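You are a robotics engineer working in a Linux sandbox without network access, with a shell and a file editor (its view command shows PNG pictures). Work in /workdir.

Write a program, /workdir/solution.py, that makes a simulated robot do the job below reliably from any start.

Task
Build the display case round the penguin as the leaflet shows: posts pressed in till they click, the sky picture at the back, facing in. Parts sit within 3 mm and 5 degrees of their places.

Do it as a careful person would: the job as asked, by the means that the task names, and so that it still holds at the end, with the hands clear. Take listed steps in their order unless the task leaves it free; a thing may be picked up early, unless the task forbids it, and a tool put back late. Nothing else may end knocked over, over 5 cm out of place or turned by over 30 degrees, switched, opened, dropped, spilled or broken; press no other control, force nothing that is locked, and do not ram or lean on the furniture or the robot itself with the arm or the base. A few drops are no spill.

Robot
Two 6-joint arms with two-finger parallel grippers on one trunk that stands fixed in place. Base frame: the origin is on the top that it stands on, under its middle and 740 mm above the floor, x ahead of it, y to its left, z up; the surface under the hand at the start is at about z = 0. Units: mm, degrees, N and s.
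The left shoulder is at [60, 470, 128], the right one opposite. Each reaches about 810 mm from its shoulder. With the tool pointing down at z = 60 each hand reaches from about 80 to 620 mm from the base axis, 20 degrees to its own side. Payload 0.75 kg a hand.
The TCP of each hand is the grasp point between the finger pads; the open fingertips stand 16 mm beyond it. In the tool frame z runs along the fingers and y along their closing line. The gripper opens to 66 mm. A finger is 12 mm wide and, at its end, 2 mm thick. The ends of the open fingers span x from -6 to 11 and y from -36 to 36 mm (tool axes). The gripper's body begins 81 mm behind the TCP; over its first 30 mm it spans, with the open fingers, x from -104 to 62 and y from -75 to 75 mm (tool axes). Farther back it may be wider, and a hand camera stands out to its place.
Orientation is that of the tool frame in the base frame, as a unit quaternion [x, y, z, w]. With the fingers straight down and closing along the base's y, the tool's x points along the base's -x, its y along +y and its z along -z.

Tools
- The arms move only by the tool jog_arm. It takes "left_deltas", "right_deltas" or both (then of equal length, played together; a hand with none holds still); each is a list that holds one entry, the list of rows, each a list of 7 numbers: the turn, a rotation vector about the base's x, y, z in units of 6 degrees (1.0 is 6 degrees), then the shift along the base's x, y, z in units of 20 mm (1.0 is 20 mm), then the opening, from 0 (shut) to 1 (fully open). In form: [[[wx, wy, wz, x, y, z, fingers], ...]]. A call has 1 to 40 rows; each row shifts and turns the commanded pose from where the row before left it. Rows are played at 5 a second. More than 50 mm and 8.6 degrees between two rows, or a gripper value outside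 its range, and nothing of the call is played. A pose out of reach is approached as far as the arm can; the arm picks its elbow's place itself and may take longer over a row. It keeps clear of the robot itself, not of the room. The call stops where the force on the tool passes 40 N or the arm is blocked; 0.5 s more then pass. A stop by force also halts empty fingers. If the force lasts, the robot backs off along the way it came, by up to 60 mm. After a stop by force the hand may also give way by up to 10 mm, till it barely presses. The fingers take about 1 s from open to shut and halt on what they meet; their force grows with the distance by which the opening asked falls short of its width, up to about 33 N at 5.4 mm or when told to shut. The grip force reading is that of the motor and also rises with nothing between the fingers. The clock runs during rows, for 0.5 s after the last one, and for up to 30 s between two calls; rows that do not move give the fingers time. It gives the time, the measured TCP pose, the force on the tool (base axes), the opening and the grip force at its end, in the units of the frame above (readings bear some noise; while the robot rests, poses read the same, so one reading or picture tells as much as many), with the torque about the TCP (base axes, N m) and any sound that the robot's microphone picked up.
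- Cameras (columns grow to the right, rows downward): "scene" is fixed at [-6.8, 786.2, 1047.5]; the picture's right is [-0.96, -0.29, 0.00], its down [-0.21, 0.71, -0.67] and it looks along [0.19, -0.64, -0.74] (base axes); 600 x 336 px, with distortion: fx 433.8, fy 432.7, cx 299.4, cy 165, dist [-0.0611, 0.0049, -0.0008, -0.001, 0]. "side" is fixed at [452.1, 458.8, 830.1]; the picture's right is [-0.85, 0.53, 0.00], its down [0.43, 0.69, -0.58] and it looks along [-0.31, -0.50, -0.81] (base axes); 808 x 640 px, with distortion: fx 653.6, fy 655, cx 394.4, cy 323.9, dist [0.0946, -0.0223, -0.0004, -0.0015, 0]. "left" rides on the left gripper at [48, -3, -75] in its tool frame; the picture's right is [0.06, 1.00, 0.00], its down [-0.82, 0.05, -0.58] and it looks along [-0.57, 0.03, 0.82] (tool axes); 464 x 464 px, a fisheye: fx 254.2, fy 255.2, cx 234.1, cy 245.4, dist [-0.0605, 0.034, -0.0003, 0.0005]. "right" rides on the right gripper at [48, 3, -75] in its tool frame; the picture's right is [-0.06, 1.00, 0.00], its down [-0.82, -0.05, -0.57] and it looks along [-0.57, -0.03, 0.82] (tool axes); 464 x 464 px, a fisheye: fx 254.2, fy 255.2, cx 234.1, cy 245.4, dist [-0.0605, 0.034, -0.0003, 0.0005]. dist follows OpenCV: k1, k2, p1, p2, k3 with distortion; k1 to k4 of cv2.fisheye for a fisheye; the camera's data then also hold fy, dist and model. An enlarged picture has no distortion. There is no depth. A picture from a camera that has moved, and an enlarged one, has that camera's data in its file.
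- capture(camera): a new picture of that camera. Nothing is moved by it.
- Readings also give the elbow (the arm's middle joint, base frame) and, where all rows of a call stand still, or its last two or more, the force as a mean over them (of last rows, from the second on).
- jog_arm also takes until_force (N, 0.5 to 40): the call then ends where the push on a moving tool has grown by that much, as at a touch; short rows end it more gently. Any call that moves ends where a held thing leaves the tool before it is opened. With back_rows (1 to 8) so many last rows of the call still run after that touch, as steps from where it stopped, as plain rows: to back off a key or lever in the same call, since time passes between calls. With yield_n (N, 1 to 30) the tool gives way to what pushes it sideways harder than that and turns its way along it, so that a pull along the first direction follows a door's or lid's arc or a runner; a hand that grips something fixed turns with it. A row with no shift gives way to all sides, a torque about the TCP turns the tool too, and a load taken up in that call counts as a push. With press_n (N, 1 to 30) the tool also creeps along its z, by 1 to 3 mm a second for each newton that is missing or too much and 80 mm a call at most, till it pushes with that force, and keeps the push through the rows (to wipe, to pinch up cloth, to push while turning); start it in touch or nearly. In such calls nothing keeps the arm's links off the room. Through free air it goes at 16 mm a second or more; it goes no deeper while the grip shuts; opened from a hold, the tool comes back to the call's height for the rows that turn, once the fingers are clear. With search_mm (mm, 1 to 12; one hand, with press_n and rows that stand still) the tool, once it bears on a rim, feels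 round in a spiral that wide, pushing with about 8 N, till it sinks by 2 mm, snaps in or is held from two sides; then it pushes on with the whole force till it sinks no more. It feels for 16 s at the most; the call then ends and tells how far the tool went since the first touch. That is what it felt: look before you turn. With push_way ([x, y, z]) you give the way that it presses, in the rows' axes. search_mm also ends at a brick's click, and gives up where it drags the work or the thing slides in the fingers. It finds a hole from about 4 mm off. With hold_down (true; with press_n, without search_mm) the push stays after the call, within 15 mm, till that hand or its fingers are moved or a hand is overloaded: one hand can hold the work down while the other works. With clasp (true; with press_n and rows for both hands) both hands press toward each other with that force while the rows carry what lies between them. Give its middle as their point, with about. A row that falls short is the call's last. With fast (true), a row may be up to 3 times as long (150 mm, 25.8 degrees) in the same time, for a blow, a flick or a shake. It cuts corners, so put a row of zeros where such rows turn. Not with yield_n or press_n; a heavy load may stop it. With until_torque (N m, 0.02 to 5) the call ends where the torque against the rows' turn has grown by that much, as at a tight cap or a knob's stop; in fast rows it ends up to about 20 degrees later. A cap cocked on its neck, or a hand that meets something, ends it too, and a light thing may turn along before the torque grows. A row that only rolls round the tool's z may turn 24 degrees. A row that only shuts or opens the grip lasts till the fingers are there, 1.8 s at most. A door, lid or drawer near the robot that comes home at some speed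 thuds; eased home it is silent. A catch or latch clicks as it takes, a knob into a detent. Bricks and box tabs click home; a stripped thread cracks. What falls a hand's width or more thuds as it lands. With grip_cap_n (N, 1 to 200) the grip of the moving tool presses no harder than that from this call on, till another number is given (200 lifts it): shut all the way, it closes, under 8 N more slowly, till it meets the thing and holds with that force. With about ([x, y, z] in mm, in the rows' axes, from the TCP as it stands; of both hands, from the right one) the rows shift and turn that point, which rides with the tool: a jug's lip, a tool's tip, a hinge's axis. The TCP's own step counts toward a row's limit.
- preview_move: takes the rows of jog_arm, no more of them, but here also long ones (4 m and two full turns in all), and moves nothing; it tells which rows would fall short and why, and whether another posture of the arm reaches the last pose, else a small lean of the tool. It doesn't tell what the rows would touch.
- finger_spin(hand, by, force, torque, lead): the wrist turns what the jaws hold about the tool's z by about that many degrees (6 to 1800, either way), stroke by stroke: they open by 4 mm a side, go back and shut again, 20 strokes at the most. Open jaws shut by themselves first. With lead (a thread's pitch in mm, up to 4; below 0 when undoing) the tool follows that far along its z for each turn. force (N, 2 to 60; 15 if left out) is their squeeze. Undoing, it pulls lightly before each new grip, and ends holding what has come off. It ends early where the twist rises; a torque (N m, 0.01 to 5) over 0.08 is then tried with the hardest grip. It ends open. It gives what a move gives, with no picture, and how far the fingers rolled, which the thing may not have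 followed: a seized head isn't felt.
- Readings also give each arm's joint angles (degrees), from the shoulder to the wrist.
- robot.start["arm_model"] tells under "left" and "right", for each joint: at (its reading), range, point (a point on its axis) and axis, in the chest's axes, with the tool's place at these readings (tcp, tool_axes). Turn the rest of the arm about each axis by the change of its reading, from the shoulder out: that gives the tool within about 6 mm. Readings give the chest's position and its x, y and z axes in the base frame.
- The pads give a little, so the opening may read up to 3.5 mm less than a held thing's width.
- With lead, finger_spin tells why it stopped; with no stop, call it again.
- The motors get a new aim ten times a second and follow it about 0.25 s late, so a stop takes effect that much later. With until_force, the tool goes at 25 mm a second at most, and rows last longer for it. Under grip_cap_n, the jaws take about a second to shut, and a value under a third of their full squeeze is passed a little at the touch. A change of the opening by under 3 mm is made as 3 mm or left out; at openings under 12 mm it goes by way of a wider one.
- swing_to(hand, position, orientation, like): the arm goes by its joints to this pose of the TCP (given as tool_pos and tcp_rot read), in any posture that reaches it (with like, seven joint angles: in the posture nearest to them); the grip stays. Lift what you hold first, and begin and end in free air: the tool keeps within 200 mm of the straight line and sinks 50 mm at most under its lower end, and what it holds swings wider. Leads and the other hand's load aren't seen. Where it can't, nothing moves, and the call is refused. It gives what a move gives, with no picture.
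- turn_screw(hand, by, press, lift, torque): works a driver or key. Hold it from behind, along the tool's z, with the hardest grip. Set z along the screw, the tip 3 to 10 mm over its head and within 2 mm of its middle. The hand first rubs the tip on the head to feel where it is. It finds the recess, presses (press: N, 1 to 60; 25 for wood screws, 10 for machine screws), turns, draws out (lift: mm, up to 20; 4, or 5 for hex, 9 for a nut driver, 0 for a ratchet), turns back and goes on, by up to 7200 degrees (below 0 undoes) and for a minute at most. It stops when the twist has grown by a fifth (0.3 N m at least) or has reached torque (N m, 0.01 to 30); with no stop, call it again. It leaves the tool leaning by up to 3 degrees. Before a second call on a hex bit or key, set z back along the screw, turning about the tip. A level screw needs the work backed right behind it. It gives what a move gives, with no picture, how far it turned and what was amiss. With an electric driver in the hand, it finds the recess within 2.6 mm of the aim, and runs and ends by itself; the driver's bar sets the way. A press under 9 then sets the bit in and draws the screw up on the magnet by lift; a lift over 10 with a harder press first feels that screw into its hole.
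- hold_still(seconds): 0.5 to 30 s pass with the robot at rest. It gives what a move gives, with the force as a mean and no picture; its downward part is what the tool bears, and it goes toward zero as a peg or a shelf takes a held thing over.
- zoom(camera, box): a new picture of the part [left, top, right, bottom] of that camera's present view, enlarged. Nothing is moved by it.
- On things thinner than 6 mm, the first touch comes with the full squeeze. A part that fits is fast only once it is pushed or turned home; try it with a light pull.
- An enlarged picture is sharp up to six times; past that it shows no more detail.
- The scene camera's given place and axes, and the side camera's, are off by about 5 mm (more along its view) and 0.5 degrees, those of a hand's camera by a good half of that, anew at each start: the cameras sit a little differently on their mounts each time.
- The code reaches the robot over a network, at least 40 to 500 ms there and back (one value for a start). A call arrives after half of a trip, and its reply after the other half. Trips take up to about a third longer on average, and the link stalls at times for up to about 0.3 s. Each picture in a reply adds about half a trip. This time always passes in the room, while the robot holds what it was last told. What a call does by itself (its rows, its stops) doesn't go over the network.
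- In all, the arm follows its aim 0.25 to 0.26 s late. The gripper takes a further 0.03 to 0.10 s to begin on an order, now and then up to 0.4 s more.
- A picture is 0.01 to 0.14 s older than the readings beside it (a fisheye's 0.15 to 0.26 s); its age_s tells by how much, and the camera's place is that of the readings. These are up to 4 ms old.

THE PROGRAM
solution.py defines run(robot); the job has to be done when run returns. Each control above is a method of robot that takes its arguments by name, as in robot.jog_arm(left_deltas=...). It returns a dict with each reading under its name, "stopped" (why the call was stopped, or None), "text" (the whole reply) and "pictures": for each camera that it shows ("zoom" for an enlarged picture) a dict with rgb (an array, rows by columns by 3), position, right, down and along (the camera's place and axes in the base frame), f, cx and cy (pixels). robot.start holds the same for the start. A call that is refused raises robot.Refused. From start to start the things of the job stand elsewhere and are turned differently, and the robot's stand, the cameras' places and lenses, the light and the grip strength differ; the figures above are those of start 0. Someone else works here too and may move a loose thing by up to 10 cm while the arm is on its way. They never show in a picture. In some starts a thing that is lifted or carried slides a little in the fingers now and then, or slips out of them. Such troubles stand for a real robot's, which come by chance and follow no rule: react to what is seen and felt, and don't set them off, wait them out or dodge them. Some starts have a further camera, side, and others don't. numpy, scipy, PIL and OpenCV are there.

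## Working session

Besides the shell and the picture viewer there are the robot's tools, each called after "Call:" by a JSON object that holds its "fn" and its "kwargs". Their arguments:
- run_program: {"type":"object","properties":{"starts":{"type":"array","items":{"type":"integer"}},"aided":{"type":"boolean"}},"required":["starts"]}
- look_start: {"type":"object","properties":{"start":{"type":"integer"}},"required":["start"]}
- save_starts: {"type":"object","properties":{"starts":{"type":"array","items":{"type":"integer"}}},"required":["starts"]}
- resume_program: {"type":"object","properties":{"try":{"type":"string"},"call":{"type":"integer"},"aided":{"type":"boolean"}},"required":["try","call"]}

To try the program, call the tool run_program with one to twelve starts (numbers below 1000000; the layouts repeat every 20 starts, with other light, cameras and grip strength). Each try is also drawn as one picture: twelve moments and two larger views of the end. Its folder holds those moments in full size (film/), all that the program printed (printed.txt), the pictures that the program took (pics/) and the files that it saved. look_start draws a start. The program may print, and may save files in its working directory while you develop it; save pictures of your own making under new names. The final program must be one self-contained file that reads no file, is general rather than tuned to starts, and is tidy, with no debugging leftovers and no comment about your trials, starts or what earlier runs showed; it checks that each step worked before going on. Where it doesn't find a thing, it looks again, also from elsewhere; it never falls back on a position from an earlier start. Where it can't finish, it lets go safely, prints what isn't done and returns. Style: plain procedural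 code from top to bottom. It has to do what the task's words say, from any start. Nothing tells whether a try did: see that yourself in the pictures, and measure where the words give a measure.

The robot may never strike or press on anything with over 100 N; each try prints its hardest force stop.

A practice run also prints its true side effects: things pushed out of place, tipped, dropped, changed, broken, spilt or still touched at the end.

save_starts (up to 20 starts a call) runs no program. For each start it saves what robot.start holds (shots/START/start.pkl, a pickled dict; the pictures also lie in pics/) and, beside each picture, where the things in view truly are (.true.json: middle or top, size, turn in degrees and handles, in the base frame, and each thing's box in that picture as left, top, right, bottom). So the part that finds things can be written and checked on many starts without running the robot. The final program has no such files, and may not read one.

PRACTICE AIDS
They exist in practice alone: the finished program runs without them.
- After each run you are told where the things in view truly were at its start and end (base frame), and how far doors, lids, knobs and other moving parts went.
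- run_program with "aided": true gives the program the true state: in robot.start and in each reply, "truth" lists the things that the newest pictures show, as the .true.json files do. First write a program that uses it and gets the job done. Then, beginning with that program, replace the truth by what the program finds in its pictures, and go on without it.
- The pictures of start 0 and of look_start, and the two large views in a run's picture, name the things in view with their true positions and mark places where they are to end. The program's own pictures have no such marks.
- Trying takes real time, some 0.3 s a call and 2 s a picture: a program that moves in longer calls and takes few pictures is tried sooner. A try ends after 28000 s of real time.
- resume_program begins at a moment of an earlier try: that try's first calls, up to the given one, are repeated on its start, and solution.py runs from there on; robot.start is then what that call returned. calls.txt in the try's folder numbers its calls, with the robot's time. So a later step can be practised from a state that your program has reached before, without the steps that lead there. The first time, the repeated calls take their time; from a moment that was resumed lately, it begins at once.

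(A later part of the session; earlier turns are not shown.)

View /workdir/dev/t.png

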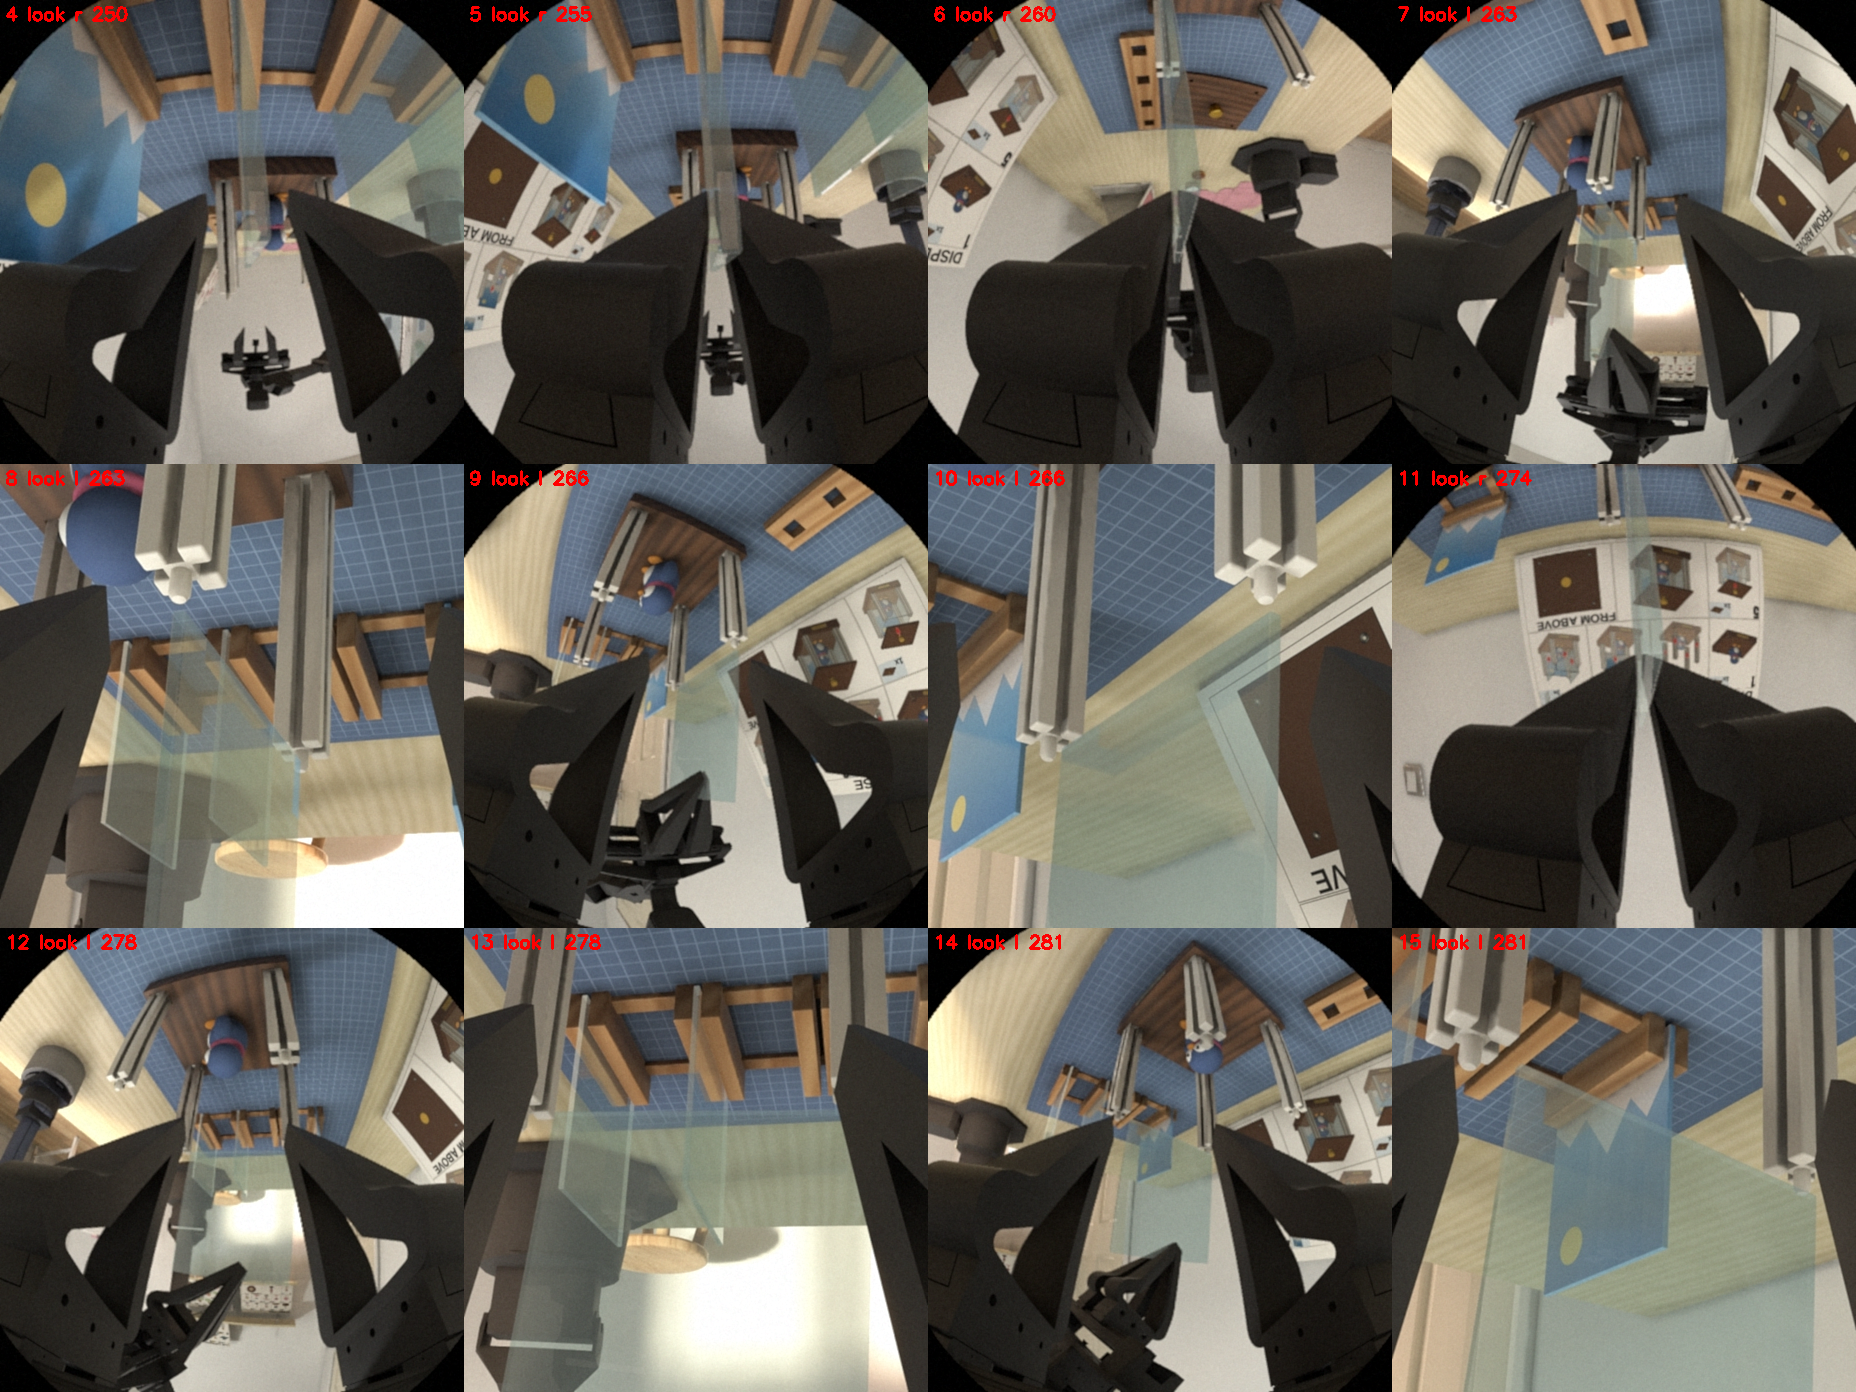

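```bash
cd /workdir/src; wc -l *.py; cat a_base.py
```

```text
  354 a_base.py
  211 b_arm.py
  100 c_posts.py
   31 d_panes.py
   74 x1.py
   74 x2.py
   14 x3.py
   22 x4.py
   76 z_debug.py
  956 total
from types import SimpleNamespace

import cv2
import numpy as np
from scipy.ndimage import gaussian_filter1d
from scipy.spatial.transform import Rotation

# The kit, in mm, in the work board's frame: origin on the table under the plinth's middle,
# x toward the case's back, z up. A box is (x0, y0, z0, x1, y1, z1).
BOARD = (-130, -340, 0, 170, 340, 9)
PLINTH = (-66, -66, 9, 66, 66, 31)
PENGUIN = (-28, -32, 31, 26, 32, 98)
POST_RACK = (60, 103, 9, 100, 312, 25)
RACKED_POSTS = [(80, y) for y in (290, 235, 180, 125)]
RACKED_PANES = [(x, -215) for x in (95, 35, -25, -85)]
RAILS = [(x - 12, y - 45, 9, x + 12, y + 45, 31) for x, y in RACKED_PANES]
CROSS_BARS = [(-85, y - 6, 9, 95, y + 6, 13) for y in (-249, -181)]
SOCKETS = [(52, -52), (-52, -52), (-52, 52), (52, 52)]


class Trouble(Exception):
    """A step did not work."""


# ---------------------------------------------------------------- frames

def frame(at=(0, 0, 0), turn=(0, 0, 0)):
    """A 4 x 4 pose from a place and a rotation vector in radians."""
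    pose = np.eye(4)
    pose[:3, :3] = cv2.Rodrigues(np.array(turn, float))[0]
    pose[:3, 3] = at
    return pose


def shift(x=0, y=0, z=0):
    return frame((x, y, z))


def spin(x=0, y=0, z=0):
    return frame(turn=np.radians([x, y, z]))


def inverse(pose):
    back = np.eye(4)
    back[:3, :3] = pose[:3, :3].T
    back[:3, 3] = -pose[:3, :3].T @ pose[:3, 3]
    return back


def apply(pose, points):
    return np.asarray(points, float) @ pose[:3, :3].T + pose[:3, 3]


def gap(goal, pose):
    """The turn (radians) and the shift that take pose to goal."""
    turn = Rotation.from_matrix(goal[:3, :3] @ pose[:3, :3].T).as_rotvec()
    return np.r_[turn, goal[:3, 3] - pose[:3, 3]]


def aim(at, heading, tilt):
    """A tool pose whose fingers lean by tilt from straight down toward the heading."""
    return shift(*at) @ spin(z=heading) @ spin(y=180 - tilt)


def yaw_of(pose):
    return np.degrees(np.arctan2(pose[1, 0], pose[0, 0]))


def lean_of(pose):
    return np.degrees(np.arccos(min(1, pose[2, 2])))


# ---------------------------------------------------------------- pictures

def project(view, points):
    """Pixels of points given in the camera's axes."""
    if view.dist is None:
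        scale = 1 / np.maximum(points[..., 2], 1e-3)
    else:
        radius = np.hypot(points[..., 0], points[..., 1]) + 1e-9
        angle = np.arctan2(radius, points[..., 2])
        scale = angle * np.polyval([*view.dist[::-1], 1], angle ** 2) / radius
    return points[..., :2] * scale[..., None] * view.focal + view.centre


def pixels_of(view, points):
    return project(view, apply(inverse(view.pose), points))


def make_view(picture):
    pose = shift(*picture["position"])
    axes = np.c_[picture["right"], picture["down"], picture["along"]]
    pose[:3, :3] = Rotation.from_matrix(axes).as_matrix()
    return SimpleNamespace(
        image=np.asarray(picture["rgb"], np.float32), pose=pose, given=pose,
        focal=np.array([picture["f"], picture.get("fy", picture["f"])]),
        centre=np.array([picture["cx"], picture["cy"]]) - 0.5,
        dist=picture["dist"] if picture.get("model") == "fisheye" else None)


def sample(image, pixels):
    rows = pixels.reshape(len(pixels), -1, 2).astype(np.float32)
    parts = [cv2.remap(image, rows[i:i + 30000], None, cv2.INTER_LINEAR)
             for i in range(0, len(rows), 30000)]
    return np.concatenate(parts).reshape(pixels.shape[:-1] + image.shape[2:])


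def blueness(rgb):
    return (rgb[..., 2] - rgb[..., 0]) / (rgb[..., 2] + rgb[..., 0] + 10)


# ---------------------------------------------------------------- fitting edge models
# A model is a list of (kind, edges). Each edge piece is three vectors: its middle, half of its
# length, and the way across it from the thing to its surroundings.

def edge(start, end, outward, step):
    start, end = np.array(start, float), np.array(end, float)
    count = max(1, round(np.linalg.norm(end - start) / step))
    middles = start + (np.arange(count)[:, None] + 0.5) / count * (end - start)
    return np.stack(np.broadcast_arrays(middles, (end - start) * 0.4 / count, np.array(outward, float)), 1)


def rim(x0, y0, x1, y1, z, step):
    return np.concatenate([edge((x0, y0, z), (x1, y0, z), (0, -1, 0), step),
                           edge((x0, y1, z), (x1, y1, z), (0, 1, 0), step),
                           edge((x0, y0, z), (x0, y1, z), (-1, 0, 0), step),
                           edge((x1, y0, z), (x1, y1, z), (1, 0, 0), step)])


def outline(box, eye, step, radius=0.0):
    """The edges that bound a box with rounded edges as seen from eye."""
    corners = np.array(box, float).reshape(2, 3)
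    pieces = [np.zeros((0, 3, 3))]
    for along in range(3):
        i, j = (along + 1) % 3, (along + 2) % 3
        for side_i, side_j in ((-1, -1), (-1, 1), (1, -1), (1, 1)):
            start = corners[0].copy()
            start[i], start[j] = corners[int(side_i > 0), i], corners[int(side_j > 0), j]
            sight = eye - start
            if (sight[i] * side_i > 0) == (sight[j] * side_j > 0):
                continue
            outward = np.zeros(3)
            outward[i], outward[j] = side_i * abs(sight[j]), side_j * abs(sight[i])
            outward /= np.linalg.norm(outward)
            start[[i, j]] -= radius * np.array([side_i, side_j])
            start += radius * outward
            end = start.copy()
            end[along] = corners[1, along]
            pieces.append(edge(start, end, outward, step))
    return np.concatenate(pieces)


def hidden(points, eye, boxes, margin=0.0):
    """Which points have one of the boxes between them and the eye."""
    boxes = np.array(boxes, float)
    sight = eye - points
    sight = np.where(np.abs(sight) < 1e-6, 1e-6, sight)
    low = (boxes[:, None, :3] - margin - points) / sight
    high = (boxes[:, None, 3:] + margin - points) / sight
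    enter, leave = np.minimum(low, high).max(2), np.maximum(low, high).min(2)
    return ((leave > np.maximum(enter, 0)) & (enter < 1)).any(0)


def match(view, pose, kind, edges, reach):
    """Looks across each edge piece for its like in the picture, up to reach mm away.

    Gives the pieces' places, how their pixels move with them, the offsets found in pixels
    (nan for none), the pixels per mm and which pieces could have been seen.
    """
    to_camera = inverse(view.pose) @ pose
    points = apply(to_camera, edges[:, 0])
    pixels = project(view, points)
    inside = ((points[:, 2] > 0.3 * np.linalg.norm(points, axis=1)) & (pixels > 3).all(1)
              & (pixels < np.array(view.image.shape[1::-1]) - 4).all(1))
    if not inside.any():
        return None
    edges, points, pixels = edges[inside], points[inside], pixels[inside]
    slope = np.stack([project(view, points + 0.01 * axis) - pixels for axis in to_camera[:3, :3].T], 2) * 100
    along = np.einsum("nij,nj->ni", slope, edges[:, 1])
    across = along[:, ::-1] * [-1, 1] / (np.linalg.norm(along, axis=1)[:, None] + 1e-9)
    scale = np.einsum("ni,nij,nj->n", across, slope, edges[:, 2])
    across, scale = across * np.sign(scale)[:, None], np.abs(scale)
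    pitch = scale * reach / 12 if kind == "grid" else np.maximum(scale * reach / 12, 0.25)
    steps = np.arange(-16.0, 17)
    probes = (pixels[:, None, None] + (pitch[:, None] * steps)[:, :, None, None] * across[:, None, None]
              + np.linspace(-1, 1, 7)[:, None] * along[:, None, None])
    profile = sample(view.image, probes).mean(2)
    level = profile.mean((1, 2))[:, None] + 10
    lit = cv2.erode(profile.max(2), np.ones((1, 9))) > (40 if kind in ("grid", "on blue") else -1)
    seen = lit[:, 16]
    if kind == "grid":
        seen = seen & (blueness(profile)[:, 6:-6].min(1) > 0.03) & (scale > 0.55)
        bend = gaussian_filter1d(profile[..., :2].mean(2), 2.2, axis=1, order=2, mode="nearest")
        strength, need = -12 * bend / level * seen[:, None], 0.008
    else:
        rise = 5 * gaussian_filter1d(profile, 2, axis=1, order=1, mode="nearest") / level[..., None]
        strength, need = {"on blue": (rise[..., 2] - rise[..., 0], 0.06),
                          "walnut": (rise[..., 2], 0.1),
                          "dark": (rise.mean(2), 0.06),
                          "light": (-rise.mean(2), 0.04),
                          "any": (np.linalg.norm(rise, axis=2), 0.03)}[kind]
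    before, here, after = strength[:, :-2], strength[:, 1:-1], strength[:, 2:]
    peak = (here > before) & (here >= after) & (here > need) & lit[:, 1:-1]
    best = np.where(peak, here * np.exp(-0.5 * (steps[1:-1] / 9) ** 2), 0).argmax(1)
    before, here, after = (part[np.arange(len(best)), best] for part in (before, here, after))
    offset = (steps[best + 1] + 0.5 * (before - after) / (before - 2 * here + after - 1e-12)) * pitch
    offset[~peak.any(1)] = np.nan
    response = np.einsum("ni,nij->nj", across, slope) @ pose[:3, :3].T
    return apply(pose, edges[:, 0]), response, offset, scale, seen, np.c_[pixels, across]


def fit(pose, views, model, pivot, spread, reaches, prior=None):
    """Moves a model from pose till its edges lie on those in the views.

    spread tells how far it may be from the prior: three turns about the pivot in degrees and
    three shifts in mm. The result tells for edges and grid lines how many were found in place
    and what share that is, and how sure the pose is.
    """
    prior = pose if prior is None else prior
    units = np.repeat([np.degrees(1), 1], 3)
    firmness = np.diag((units / spread) ** 2)
    for reach in reaches:
        found = [(kind, match(view, pose, kind, edges, min(reach, 4.5) if kind == "grid" else reach), view)
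                 for view in views for kind, edges in model(apply(inverse(pose), view.pose[:3, 3]), reach)]
        found = [entry for entry in found if entry[1] is not None]
        if not found:
            return SimpleNamespace(pose=pose, edges=0, edge_share=0, lines=0, line_share=0, doubt=np.array(spread), found=[])
        points, response, offset, scale, seen = (np.concatenate([entry[1][k] for entry in found]) for k in range(5))
        grid = np.concatenate([np.full(len(entry[1][0]), entry[0] == "grid") for entry in found])
        hit = ~np.isnan(offset)
        jacobian = np.c_[np.cross(points - pivot, response), response][hit]
        noise = np.hypot(np.where(grid, 0.2, 0.45), np.where(grid, 0.12, 0.15) * scale)[hit]
        moved = gap(pose @ inverse(prior) @ shift(*pivot), shift(*pivot))
        step = np.zeros(6)
        for slack in (0.5, 0.3, 0.18, 0.1, 0.06, 0.06):
            width = np.hypot(noise, slack * reach * scale[hit])
            weight = (1 + ((offset[hit] - jacobian @ step) / width / 2) ** 2) ** -2 / width ** 2
            normal = jacobian.T @ (jacobian * weight[:, None]) + firmness
            step = np.linalg.solve(normal, jacobian.T @ (weight * offset[hit]) - firmness @ moved)
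        pose = frame(pivot + step[3:], step[:3]) @ shift(*-np.asarray(pivot)) @ pose
    good = hit.copy()
    good[hit] = np.abs(offset[hit] - jacobian @ step) < 2.5 * noise
    return SimpleNamespace(
        pose=pose, doubt=np.sqrt(np.diag(np.linalg.inv(normal))) * units, found=found,
        edges=(good & ~grid).sum(), edge_share=(good & ~grid).sum() / max(1, (seen & ~grid).sum()),
        lines=(good & grid).sum(), line_share=(good & grid).sum() / max(1, (seen & grid).sum()))


# ---------------------------------------------------------------- the board and the fingers

GRID = np.concatenate([edge((x, -330, 9), (x, 330, 9), (1, 0, 0), 10) for x in range(-120, 161, 10)]
                      + [edge((-120, y, 9), (160, y, 9), (0, 1, 0), 10) for y in range(-330, 331, 10)])
GRID[:, 1] *= 0.75


def plinth_edges(eye):
    """The plinth's outline in the case's frame."""
    edges = outline(PLINTH, eye, 8, 0.6)
    return edges[~hidden(edges[:, 0] + 1.5 * edges[:, 2], eye, [PLINTH, PENGUIN])]


def board_model(case):
    """The board's rim, racks and grid lines, with the plinth standing at case."""
    wood = [POST_RACK, *RAILS]

    def model(eye, reach):
        case_eye = apply(inverse(case), eye)

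        def in_sight(edges, offset, margin):
            points = edges[:, 0] + offset * edges[:, 2]
            return edges[~(hidden(points, eye, wood + CROSS_BARS, margin)
                           | hidden(apply(inverse(case), points), case_eye, [PLINTH, PENGUIN], margin))]

        plinth = plinth_edges(case_eye) @ case[:3, :3].T
        plinth[:, 0] += case[:3, 3]
        edges = np.concatenate([rim(*BOARD[:2], *BOARD[3:], 8) * [[1], [1], [-1]]]
                               + [outline(box, eye, 8, 0.6) for box in wood])
        return [("on blue", in_sight(edges, 1.5, 0)),
                ("grid", in_sight(GRID, 0, 2)) if reach < 5 else ("walnut", in_sight(plinth, 1.5, 0))]

    return model


def board_guesses(view, edges, span, count):
    """The likeliest poses of the board, judged by where the picture is blue and where not."""
    blue = np.clip((blueness(view.image) - 0.04) / 0.08, -1, 1) * (view.image.max(2) > 50)
    blue = cv2.GaussianBlur(blue.astype(np.float32), (0, 0), 1)
    eye = view.pose[:3, 3]
    points = np.concatenate([edges[:, 0] + way * edges[:, 2] for way in (-9, -4, 4, 9)])
    weights = np.repeat([-1, -1, 1, 1], len(edges)) / np.linalg.norm(points - eye, axis=1)
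    steps = np.linspace(-span, span, 2 * round(span / 6) + 1)
    shifts = np.stack(np.meshgrid(steps, steps, [-10, 0, 10]), -1).reshape(-1, 3)
    guesses = []
    for yaw in (-8, -4, 0, 4, 8):
        turned = shift(*eye) @ spin(z=yaw) @ shift(*-eye)
        scores = np.concatenate([sample(blue, pixels_of(view, apply(turned, points) + part[:, None])) @ weights
                                 for part in np.array_split(shifts, len(shifts) // 500 + 1)])
        for _ in range(2):
            best = shifts[scores.argmax()]
            guesses.append((scores.max(), shift(*best) @ turned))
            scores[np.linalg.norm((shifts - best)[:, :2], axis=1) < 14] = -np.inf
    return [pose for _, pose in sorted(guesses, key=lambda guess: -guess[0])[:count]]


def board_found(view, model, result):
    """Whether the grid fits, and the edges fit better than they would one square further on."""
    if result.lines < 100 or result.line_share < 0.25 or result.edges < 30 or result.edge_share < 0.4:
        return False
    eye = apply(inverse(result.pose), view.pose[:3, 3])
    parts = model(eye, 10)
    lead = 0 if np.linalg.norm((eye - view.pose[:3, 3])[:2]) < 4 else 5
    result.counts = []
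    for axis in np.eye(3)[:2]:
        counts = []
        for step in (0, 10, -10):
            found = [match(view, result.pose @ shift(*axis * step), kind, edges[np.abs(edges[:, 1] @ axis) < 1], 3)
                     for kind, edges in parts]
            counts.append(sum(((np.abs(each[2]) < 0.7 + each[3]) & (each[3] > 0.4)).sum() for each in found if each))
        result.counts.append(counts)
        if counts[0] - max(counts[1:]) < lead:
            return False
    return True


def find_board(view, case, span):
    """Where the board is in the frame that the view's pose is given in; None if it isn't seen."""
    eye, model = view.pose[:3, 3], board_model(case)
    spread, wide = (4, 4, 4, 10, 10, 10), (20, 14, 8, 5, 4, 3, 2)
    if span == 0:
        for reaches in ((7, 5, 4, 2), wide):
            result = fit(np.eye(4), [view], model, eye, spread, reaches)
            if board_found(view, model, result):
                return result
    edges = np.concatenate([edges for _, edges in model(eye, 10)])[::2]
    results = [fit(guess, [view], model, eye, spread, wide) for guess in board_guesses(view, edges, max(span, 42), 4)]
    result = max(results, key=lambda each: each.edges * each.edge_share * each.line_share)
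    return result if board_found(view, model, result) else None


def finger_model(width):
    """The outline of the finger ends in the tool's frame."""
    pieces = []
    for side in (1, -1):
        mirror = np.array([1, side, 1])
        for start, end, outward in FINGER:
            pieces.append(edge((np.array(start) + [0, width / 2, 0]) * mirror,
                               (np.array(end) + [0, width / 2, 0]) * mirror, outward * mirror, 3))
    edges = np.concatenate(pieces)
    return lambda eye, reach: [("dark", edges)]


FINGER = [((9.6, -1.6, 13.9), (11.7, 15.3, -9.5), (0.7, 0, 0.7)),
          ((-3.5, 0.25, 14), (-20.7, 5.1, -34.5), (0, -1, 0)),
          ((6, 0, 16.4), (-1, 0, 16.4), (0, -1, 0))]
```

```bash
cd /workdir/src; cat b_arm.py c_posts.py
```

```text
# ---------------------------------------------------------------- the arms
# A hand's true pose in the board's frame is its joint readings, corrected by what its camera
# last saw, run through the arm's model. Moves place the held part, or the TCP of an empty hand.

JOINTS = [0, 1, 3, 4, 5, 6]
FRICTION = np.radians([0.17, 0.75, 0.4, 0.2, 0.25, 0.18])
STIFFNESS = 1000 * np.array([100, 190, 300, 50, 100, 15])


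def forward(hand, angles):
    """The tool's pose at these joint angles, and how it moves with each of them."""
    chain, axes, points = np.eye(4), [], []
    for axis, point, turn in zip(hand.axes, hand.points, angles - hand.zero):
        axes.append(chain[:3, :3] @ axis)
        points.append(apply(chain, point))
        chain = chain @ frame(point, axis * turn) @ shift(*-point)
    tool = chain @ hand.tool
    return tool, np.c_[axes, np.cross(axes, tool[:3, 3] - points)].T


def backward(hand, pose):
    """The joint angles, near the present ones, that put the tool at this pose."""
    angles = hand.angles.copy()
    for _ in range(40):
        tool, jacobian = forward(hand, angles)
        step = np.linalg.solve(jacobian, gap(pose, tool))
        angles += step * min(1, 0.3 / (np.abs(step).max() + 1e-12))
        if np.abs(step).max() < 1e-6:
            return angles
    raise Trouble(f"a place is out of the {hand.name} hand's reach")


def read_pose(reply, name):
    pose = shift(*reply[name + "_tool_pos"])
    pose[:3, :3] = Rotation.from_quat(reply[name + "_tcp_rot"]).as_matrix()
    return pose


def take_readings(hand, reply):
    hand.angles = np.radians(reply[hand.name + "_joint angles"])[JOINTS]
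    hand.angles = backward(hand, read_pose(reply, hand.name))
    hand.width = reply[hand.name + "_gripper_width"]
    hand.force = np.array(reply[hand.name + "_wrist_force"])
    hand.heard += str(reply.get("heard", ""))
    record(hand, reply)


def make_hand(robot, name, kit):
    start = robot.start
    model, chest = start["arm_model"][name], np.array(start["chest position"])
    tool = shift(*(model["tcp"] + chest))
    tool[:3, :3] = Rotation.from_matrix(np.transpose(model["tool_axes"])).as_matrix()
    axes = np.array(model["axis"])[JOINTS]
    hand = SimpleNamespace(
        robot=robot, name=name, kit=kit, tool=tool, zero=np.radians(model["at"])[JOINTS],
        axes=axes / np.linalg.norm(axes, axis=1)[:, None], points=np.array(model["point"])[JOINTS] + chest,
        mount=inverse(read_pose(start, name)) @ make_view(start["pictures"][name]).given,
        board=shift(300), error=np.zeros(6), sag=np.zeros(6), opening=1.0, held=np.eye(4), heard="")
    take_readings(hand, start)
    hand.command = hand.angles.copy()
    return hand


def tool_of(hand):
    return inverse(hand.board) @ forward(hand, hand.angles + hand.error)[0]


def pose_of(hand):
    return tool_of(hand) @ hand.held


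def angles_for(hand, pose):
    return backward(hand, hand.board @ pose @ inverse(hand.held)) - hand.error


def play(hand, rows):
    """Plays rows of (turn in radians, shift in mm)."""
    rows = [[*map(float, np.degrees(row[:3]) / 6), *map(float, row[3:] / 20), hand.opening] for row in rows]
    reply = hand.robot.jog_arm(**{hand.name + "_deltas": [rows]})
    take_readings(hand, reply)
    if reply["stopped"]:
        hand.command = hand.angles + hand.sag
        raise Trouble(f"the {hand.name} hand was stopped: {reply['stopped']}")


def drive(hand, command, speed=60, rest=0):
    """Takes the motors' aim to these joint angles along a straight line."""
    way = gap(forward(hand, command)[0], forward(hand, hand.command)[0])
    span = max(np.linalg.norm(way[3:]), 250 * np.linalg.norm(way[:3]))
    count = max(2, int(np.ceil(5 * span / speed)))
    shares = np.ones(count) if count < 5 else np.r_[0.4, 0.8, np.ones(count - 3), 0.7, 0.4, 0.2]
    rows = [way * share / shares.sum() for share in shares] + [np.zeros(6)] * rest
    hand.command = command
    for first in range(0, len(rows), 40):
        play(hand, rows[first:first + 40])


def move(hand, goal, speed=150):
    """Goes through free air in one stroke, allowing for the joints' sag and friction."""
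    angles = angles_for(hand, goal)
    push = np.clip(2 * (angles - hand.angles), -FRICTION, FRICTION)
    drive(hand, angles + hand.sag + push, speed, rest=1)
    lag = hand.command - hand.angles
    hand.sag = np.clip(hand.sag + np.clip(lag - hand.sag - push, -FRICTION / 2, FRICTION / 2),
                       lag - FRICTION, lag + FRICTION)


def nudge(hand, by, turn=(0, 0, 0), point=(0, 0, 0)):
    """Shifts the motors' aim and turns it about a point of the held part."""
    aimed = inverse(hand.board) @ forward(hand, hand.command + hand.error)[0] @ hand.held
    place = apply(aimed, point)
    drive(hand, angles_for(hand, frame(place + by, turn) @ shift(*-place) @ aimed))


def miss_of(hand, goal, point=(0, 0, 0)):
    """The turn still worth making and the shift that a point of the part lacks to its goal."""
    miss = gap(goal @ shift(*point), pose_of(hand) @ shift(*point))
    return miss[:3] - np.clip(miss[:3], -0.004, 0.004), miss[3:]


def glide(hand, goal, way, stride=2.5, point=(0, 0, 0), patience=16):
    """Creeps along a way to the goal, steering all the while; tells whether it got there.

    Joints that keep turning one way follow small corrections, while joints at rest stick.
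    It gives up once the aim has run ahead of the hand by patience.
    """
    way = np.array(way) / np.linalg.norm(way)
    ahead = 0
    turn, miss = miss_of(hand, goal, point)
    while miss @ way > 0.6:
        if ahead > patience:
            return False
        before = miss @ way
        step = min(stride, max(1.2, 0.45 * before))
        aside = 0.5 * (miss - before * way)
        nudge(hand, step * way + aside * min(1, step / (np.linalg.norm(aside) + 1e-9)), 0.5 * turn, point)
        turn, miss = miss_of(hand, goal, point)
        ahead = max(0, ahead + step - (before - miss @ way))
        trace("glide", hand, goal, point, ahead)
    return True


def bear_down(hand, angles, force, point=(0, 0, 0)):
    """Aims the soft joints so that, from these angles, a point of the part pushes straight down."""
    tool, jacobian = forward(hand, angles)
    push = np.array([0, 0, -force])
    lever = tool[:3, :3] @ apply(hand.held, point)
    drive(hand, angles + hand.sag + jacobian.T @ np.r_[np.cross(lever, push), push] / STIFFNESS)


def grip(hand, width, rows=4):
    hand.opening = width / 66
    play(hand, [np.zeros(6)] * rows)


def snapshot(hand):
    view = make_view(hand.robot.capture(camera=hand.name)["pictures"][hand.name])
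    view.pose = tool_of(hand) @ hand.mount
    return view


def close_up(hand, view, points):
    """An enlarged picture of these points, taken from where view was."""
    pixels = pixels_of(view, points)
    size = np.array(view.image.shape[1::-1])
    half = min(max(np.ptp(pixels, axis=0).max() / 2 + 8, size.min() / 12), size.min() / 2 - 1)
    middle = np.clip((pixels.min(0) + pixels.max(0)) / 2, half, size - half)
    box = [int(round(side)) for side in (*(middle - half), *(middle + half))]
    enlarged = make_view(hand.robot.zoom(camera=hand.name, box=box)["pictures"]["zoom"])
    enlarged.pose = view.pose @ inverse(view.given) @ enlarged.given
    return enlarged


def look(hand, *details):
    """Takes a picture, and a close-up of each set of points, and learns from the board in them
    where the hand truly is. Gives the views."""
    views = [snapshot(hand)]
    board = find_board(views[0], hand.kit.case, 0)
    if board is None:
        note("lost", hand, views[0])
        raise Trouble(f"the {hand.name} hand's camera does not see the board")
    if details:
        views += [close_up(hand, views[0], points) for points in details]
        board = fit(board.pose, views, board_model(hand.kit.case), views[0].pose[:3, 3], (1, 1, 1, 3, 3, 3), (2, 1.5))
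    for view in views:
        view.pose = inverse(board.pose) @ view.pose
    hand.error = backward(hand, hand.board @ views[0].pose @ inverse(hand.mount)) - hand.angles
    for view in views:
        note("look", hand, view, board)
    return views


def calibrate(hand):
    """Finds how the camera sits beside the fingers and where the board lies."""
    view = snapshot(hand)
    view.pose = hand.mount
    fingers = fit(np.eye(4), [view], finger_model(hand.width), np.zeros(3), (0.3, 0.3, 0.3, 4, 4, 4),
                  (8, 8, 6, 4, 3, 2, 1.5))
    hand.mount = inverse(fingers.pose) @ hand.mount
    view.pose = tool_of(hand) @ hand.mount
    board = find_board(view, hand.kit.case, 108)
    note("calibrate", hand, view, board)
    if board is None or fingers.edge_share < 0.75:
        return False
    camera = inverse(board.pose) @ view.pose
    x, y, _ = (hand.board @ view.pose)[:3, 3] - camera[:3, 3]
    hand.board = shift(x, y)
    hand.error = backward(hand, hand.board @ camera @ inverse(hand.mount)) - hand.angles
    return True


# ---------------------------------------------------------------- the posts

DOWN = (0, 0, -1)
POST_HOLD = aim((0, 0, 95), -90, 42) @ shift(z=-10)
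POST_LEAN = spin(x=-3.5, y=-3.5)


def see_case(hand):
    """Follows the plinth, which stands loose on the board. Gives the close-up of it."""
    case = hand.kit.case
    view = look(hand, apply(case, [(x, y, z) for x in (-70, 70) for y in (-70, 70) for z in (9, 70)]))[1]
    result = fit(case, [view], lambda eye, reach: [("walnut", plinth_edges(eye))], case[:3, 3],
                 (0.01, 0.01, 5, 5, 5, 0.01), (10, 6, 4, 2.5, 1.5))
    tell("case", result, case)
    if result.edges < 25 or result.edge_share < 0.45:
        raise Trouble("the plinth is not where it was")
    hand.kit.case = result.pose
    return view


def post_model(eye, reach):
    """The lower part of a post: its outline and, if one faces the eye, a groove."""
    body = outline((-8, -8, 0, 8, 8, 124), eye, 4, 0.5)
    bearing = np.degrees(np.arctan2(eye[1], eye[0]))
    facing = 90 * round(bearing / 90)
    groove = np.concatenate([edge((8, 2.2 * side, 16), (8, 2.2 * side, 72), (0, side, 0), 8) for side in (1, -1)])
    model = [("any", body[body[:, 0, 2] < 72])]
    return model + [("dark", groove @ spin(z=facing)[:3, :3].T)] * int(abs(bearing - facing) < 15)


def see_held_post(hand, other):
    """Finds, from both hands' cameras, how the post sits in the fingers."""
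    views = [see_case(other), look(hand, apply(pose_of(hand), [(0, 0, -25), (0, 0, 75)]))[1]]
    post = pose_of(hand)
    result = fit(post, views, post_model, apply(post, (0, 0, 90)), (1.5, 0.5, 0.3, 0.7, 0.7, 1.5), (4, 3, 2, 1.2, 0.8))
    tell("post", result, post)
    hand.held = inverse(tool_of(hand)) @ result.pose


def take_post(hand, place):
    post = shift(*place, 9)
    hold = post @ POST_HOLD
    move(hand, shift(0, 30, 80) @ hold)
    look(hand)
    grip(hand, 40, 1)
    move(hand, shift(0, 20, 24) @ hold, 80)
    look(hand)
    glide(hand, hold, (0, -20, -24), 6)
    grip(hand, 14, 4)
    grip(hand, 0, 3)
    trace("taken", hand, hold, (0, 0, 0), hand.reply[hand.name + "_grasp_force"])
    hand.held = inverse(tool_of(hand)) @ post
    move(hand, shift(z=35) @ post, 40)
    move(hand, shift(z=152) @ post)


def enter_socket(hand, socket):
    """Leads a leaning post in by the low corner of its foot; tells whether it went in."""
    glide(hand, socket @ shift(0.9, -0.9, 0.5) @ POST_LEAN, DOWN, 3)
    return glide(hand, socket @ shift(-0.2, 0.2, -7) @ POST_LEAN, DOWN, 1.6, patience=12)


def press_post(hand, socket):
    """Sets an entered post upright and presses it down; tells whether it clicked."""
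    hand.heard = ""
    for _ in range(8):
        turn, miss = miss_of(hand, socket)
        if np.abs(turn).max() < 0.008:
            break
        nudge(hand, np.array([0, 0, -1.0 if miss[2] < 11 else 0]), 0.6 * turn)
        trace("right", hand, socket)
    for force in range(6, 37, 3):
        upright = shift(*-miss_of(hand, socket)[1]) @ socket
        bear_down(hand, angles_for(hand, upright), force)
        trace("press", hand, socket, (0, 0, 0), force)
        if "snap" in hand.heard or miss_of(hand, socket)[1][2] > 17:
            break
    bear_down(hand, hand.angles, 0)
    trace("eased", hand, socket)
    return "snap" in hand.heard


def set_post(hand, other, place):
    kit = hand.kit
    seat = shift(*place, 31)
    move(hand, kit.case @ shift(place[0], max(place[1], 0), 161))
    look(hand)
    for attempt in range(4):
        move(hand, kit.case @ seat @ shift(z=45) @ POST_LEAN, 100)
        move(hand, kit.case @ seat @ shift(0.9, -0.9, 18) @ POST_LEAN, 60)
        see_held_post(hand, other)
        if enter_socket(hand, kit.case @ seat):
            break
    clicked = press_post(hand, kit.case @ seat)
    say("clicked", clicked, "attempt", attempt)
    hand.held = np.eye(4)
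    grip(hand, 40, 4)
    move(hand, shift(0, 20, 90) @ pose_of(hand), 80)
```

```bash
cd /workdir/src; cat d_panes.py z_debug.py x3.py x4.py; cat ../dev/u.py ../dev/nm.py ../dev/common.py
```

```text
# ---------------------------------------------------------------- the panes
# A pane's frame has its origin in the middle of its lower edge, x along that edge and z up.

PANE_HOLD = aim((0, 0, 100), 0, 48)


def take_pane(hand, place):
    pane = shift(*place, 13) @ spin(z=90 if hand.name == "right" else -90)
    hold = pane @ PANE_HOLD
    move(hand, pane @ shift(-30, 0, 90) @ PANE_HOLD)
    look(hand)
    grip(hand, 30, 1)
    move(hand, pane @ shift(-15, 0, 32) @ PANE_HOLD, 80)
    look(hand)
    glide(hand, hold, pane[:3, :3] @ (15, 0, -32), 6)
    look(hand)
    grip(hand, 8, 3)
    grip(hand, 0, 4)
    trace("taken", hand, hold, (0, 0, 0), hand.reply[hand.name + "_grasp_force"])
    hand.held = inverse(tool_of(hand)) @ pane
    move(hand, shift(z=35) @ pane, 40)
    look(hand)
    move(hand, shift(z=150) @ pane)


def watch(hand, target, heading, details):
    """Looks down at a place on top of the case from the side."""
    move(hand, shift(*target) @ spin(z=heading) @ aim((-125, 0, 75), 0, 34))
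    return look(hand, *details)


import pickle
np.set_printoptions(precision=2, suppress=True, linewidth=200)
NOTES = []
DEG = np.array([57.296] * 3 + [1] * 3)
DEBUG = SimpleNamespace(calls=0, clock=0.0, hands={})


class Counted:
    def __init__(self, robot):
        self.inner = robot

    def __getattr__(self, name):
        thing = getattr(self.inner, name)
        if name in ("start", "Refused"):
            return thing

        def call(**arguments):
            DEBUG.calls += 1
            return thing(**arguments)
        return call


def record(hand, reply):
    DEBUG.clock = reply["clock"]
    DEBUG.hands[hand.name] = hand
    hand.reply = {k: v for k, v in reply.items() if k not in ("pictures", "truth")}
    if reply.get("heard") or reply.get("stopped"):
        say("   !!", hand.name, reply.get("heard"), reply.get("stopped"))


def note(tag, hand, view=None, result=None, **more):
    entry = dict(tag=tag, hand=hand.name, clock=DEBUG.clock, call=DEBUG.calls, pose=tool_of(hand), mount=hand.mount,
                 width=hand.width, held=hand.held, case=hand.kit.case, **more)
    if view is not None:
        entry["view"] = {**vars(view), "image": view.image.astype(np.uint8)}
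    if result is not None:
        entry["result"] = {k: v for k, v in vars(result).items() if k != "found"}
    NOTES.append(entry)


def say(*words):
    with open("say.txt", "a") as f:
        print(f"{DEBUG.calls:4d} {DEBUG.clock:5.0f} n{len(NOTES) - 1:<3d}", *words, file=f)


def trace(tag, hand, goal, point=(0, 0, 0), *more):
    say(f"  {tag:6}", hand.name[0], -gap(goal @ shift(*point), pose_of(hand) @ shift(*point)) * DEG, "F", hand.force,
        "w", hand.width, *[np.round(m, 1) for m in more])


def tell(tag, result, reference):
    say(tag, gap(result.pose, reference) * DEG, "doubt", result.doubt, f"e {result.edges} {result.edge_share:.2f}")


def checkpoint(tag):
    hands = {name: {k: v for k, v in vars(hand).items() if k != "robot"} for name, hand in DEBUG.hands.items()}
    pickle.dump((DEBUG.calls, hands), open(f"state_{tag}.pkl", "wb"))
    say("CHECKPOINT", tag)


def restore(robot, path):
    DEBUG.calls, hands = pickle.load(open(path, "rb"))
    DEBUG.hands = {name: SimpleNamespace(robot=robot, **state) for name, state in hands.items()}
    return DEBUG.hands["left"], DEBUG.hands["right"]


def run(robot):
    try:
        job(Counted(robot))
    except Trouble as trouble:
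        say("TROUBLE", trouble)
        print("TROUBLE", trouble)
    finally:
        pickle.dump(dict(notes=NOTES), open("notes.pkl", "wb"))


def job(robot):
    kit = SimpleNamespace(case=np.eye(4))
    left, right = make_hand(robot, "left", kit), make_hand(robot, "right", kit)
    say(calibrate(left), calibrate(right), left.board[:3, 3], right.board[:3, 3])
    move(right, aim((-90, -230, 250), 30, 10))
    move(right, aim((-70, -200, 200), 55, 30))
    move(left, aim((40, 250, 250), -45, 20))
    for number, (place, socket) in enumerate(zip(RACKED_POSTS, SOCKETS)):
        take_post(left, place)
        set_post(left, right, socket)
        checkpoint(f"post{number}")
    see_case(right)


def job(robot):
    left, right = restore(robot, '/workdir/runs/017_start%d/state_post3.pkl' % START)
    kit = left.kit
    move(left, aim((20, 200, 240), -90, 34))
    see_case(left)
    move(right, aim((0, -260, 240), 90, 40))
    take_pane(right, RACKED_PANES[1])
    for slot, headings in ((shift(52, 0, 141) @ spin(z=90), (-110, -60)), (shift(0, -52, 141), (-105, -55))):
        slot = kit.case @ slot
        move(right, slot @ shift(z=30))
        try:
            look(right)
        except Trouble:
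            say('no own look')
        move(right, slot @ shift(z=12), 60)
        for heading in headings:
            watch(left, slot[:3, 3], heading, [apply(slot, [(-62, 0, -10), (62, 0, -10), (-50, 0, 50), (50, 0, 50)])])
        checkpoint('hover%d' % headings[1])
        move(left, aim((20, 200, 240), -90, 34))
        move(right, slot @ shift(z=30))
import sys,pickle,time,os
sys.path[:0]=['/workdir/src','/workdir/dev']
import a_base
from a_base import *
from common import *
np.set_printoptions(precision=2,suppress=True,linewidth=170)
DEG=np.array([57.296]*3+[1]*3)
def toolT(r,h):
    T=shift(*r[h+'_tool_pos']); T[:3,:3]=Rotation.from_quat(r[h+'_tcp_rot']).as_matrix(); return T
def paint(v,found=(),scale=2,gain=1):
    im=cv2.resize(np.clip(v.image[:,:,::-1]*gain,0,255).astype(np.uint8),None,fx=scale,fy=scale,interpolation=cv2.INTER_CUBIC).copy()
    for kind,o,w in found:
        if w is not v: continue
        for q,off in zip(o[5],o[2]):
            a=(q[:2]+.5)*scale-.5
            if np.isnan(off): cv2.circle(im,tuple(int(x) for x in a*8),8,(0,0,255),-1,cv2.LINE_AA,3)
            else:
                cv2.line(im,tuple(int(x) for x in a*8),tuple(int(x) for x in (a+q[2:]*off*scale)*8),(0,255,255),1,cv2.LINE_AA,3); cv2.circle(im,tuple(int(x) for x in a*8),8,(0,255,0),-1,cv2.LINE_AA,3)
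    return im
def sheet(ims,n=4,name='/workdir/dev/t.png'):
    ims=list(ims)
    while len(ims)%n: ims.append(ims[0]*0)
    cv2.imwrite(name,np.vstack([np.hstack(ims[i:i+n]) for i in range(0,len(ims),n)]))
def brief(r): return 'none' if r is None else f"e {r.edges} {r.edge_share:.2f} l {r.lines} {r.line_share:.2f}"
"""montage of notes: run [filter] [first] [last]"""
from u import *
def load(run):
    D=pickle.load(open(f'/workdir/runs/{run}/notes.pkl','rb'))
    for n in D['notes']:
        if 'view' in n: n['v']=SimpleNamespace(**{**n['view'],'image':n['view']['image'].astype(np.float32)})
    return D
if __name__=='__main__':
    N=load(sys.argv[1])['notes']; I=eval(sys.argv[2]) if len(sys.argv)>2 else range(len(N)); ims=[]
    for i in I:
        n=N[i]
        if 'v' not in n: continue
        im=paint(n['v'],scale=1); cv2.putText(im,f"{i%len(N)} {n['tag']} {n['hand'][0]} {n['clock']:.0f}",(5,20),0,.6,(0,0,255),2); ims.append(im)
    sheet(ims)
import json,glob,pickle,numpy as np
def truth(s):
    T={}
    for f in sorted(glob.glob(f'/workdir/shots/{s}/pics/*.true.json')):
        for t in json.load(open(f))['things']:
            t={k:v for k,v in t.items() if k!='box'}
            T[json.dumps(t)]=t
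    return list(T.values())
def start(s):
    return pickle.load(open(f'/workdir/shots/{s}/start.pkl','rb'))
```

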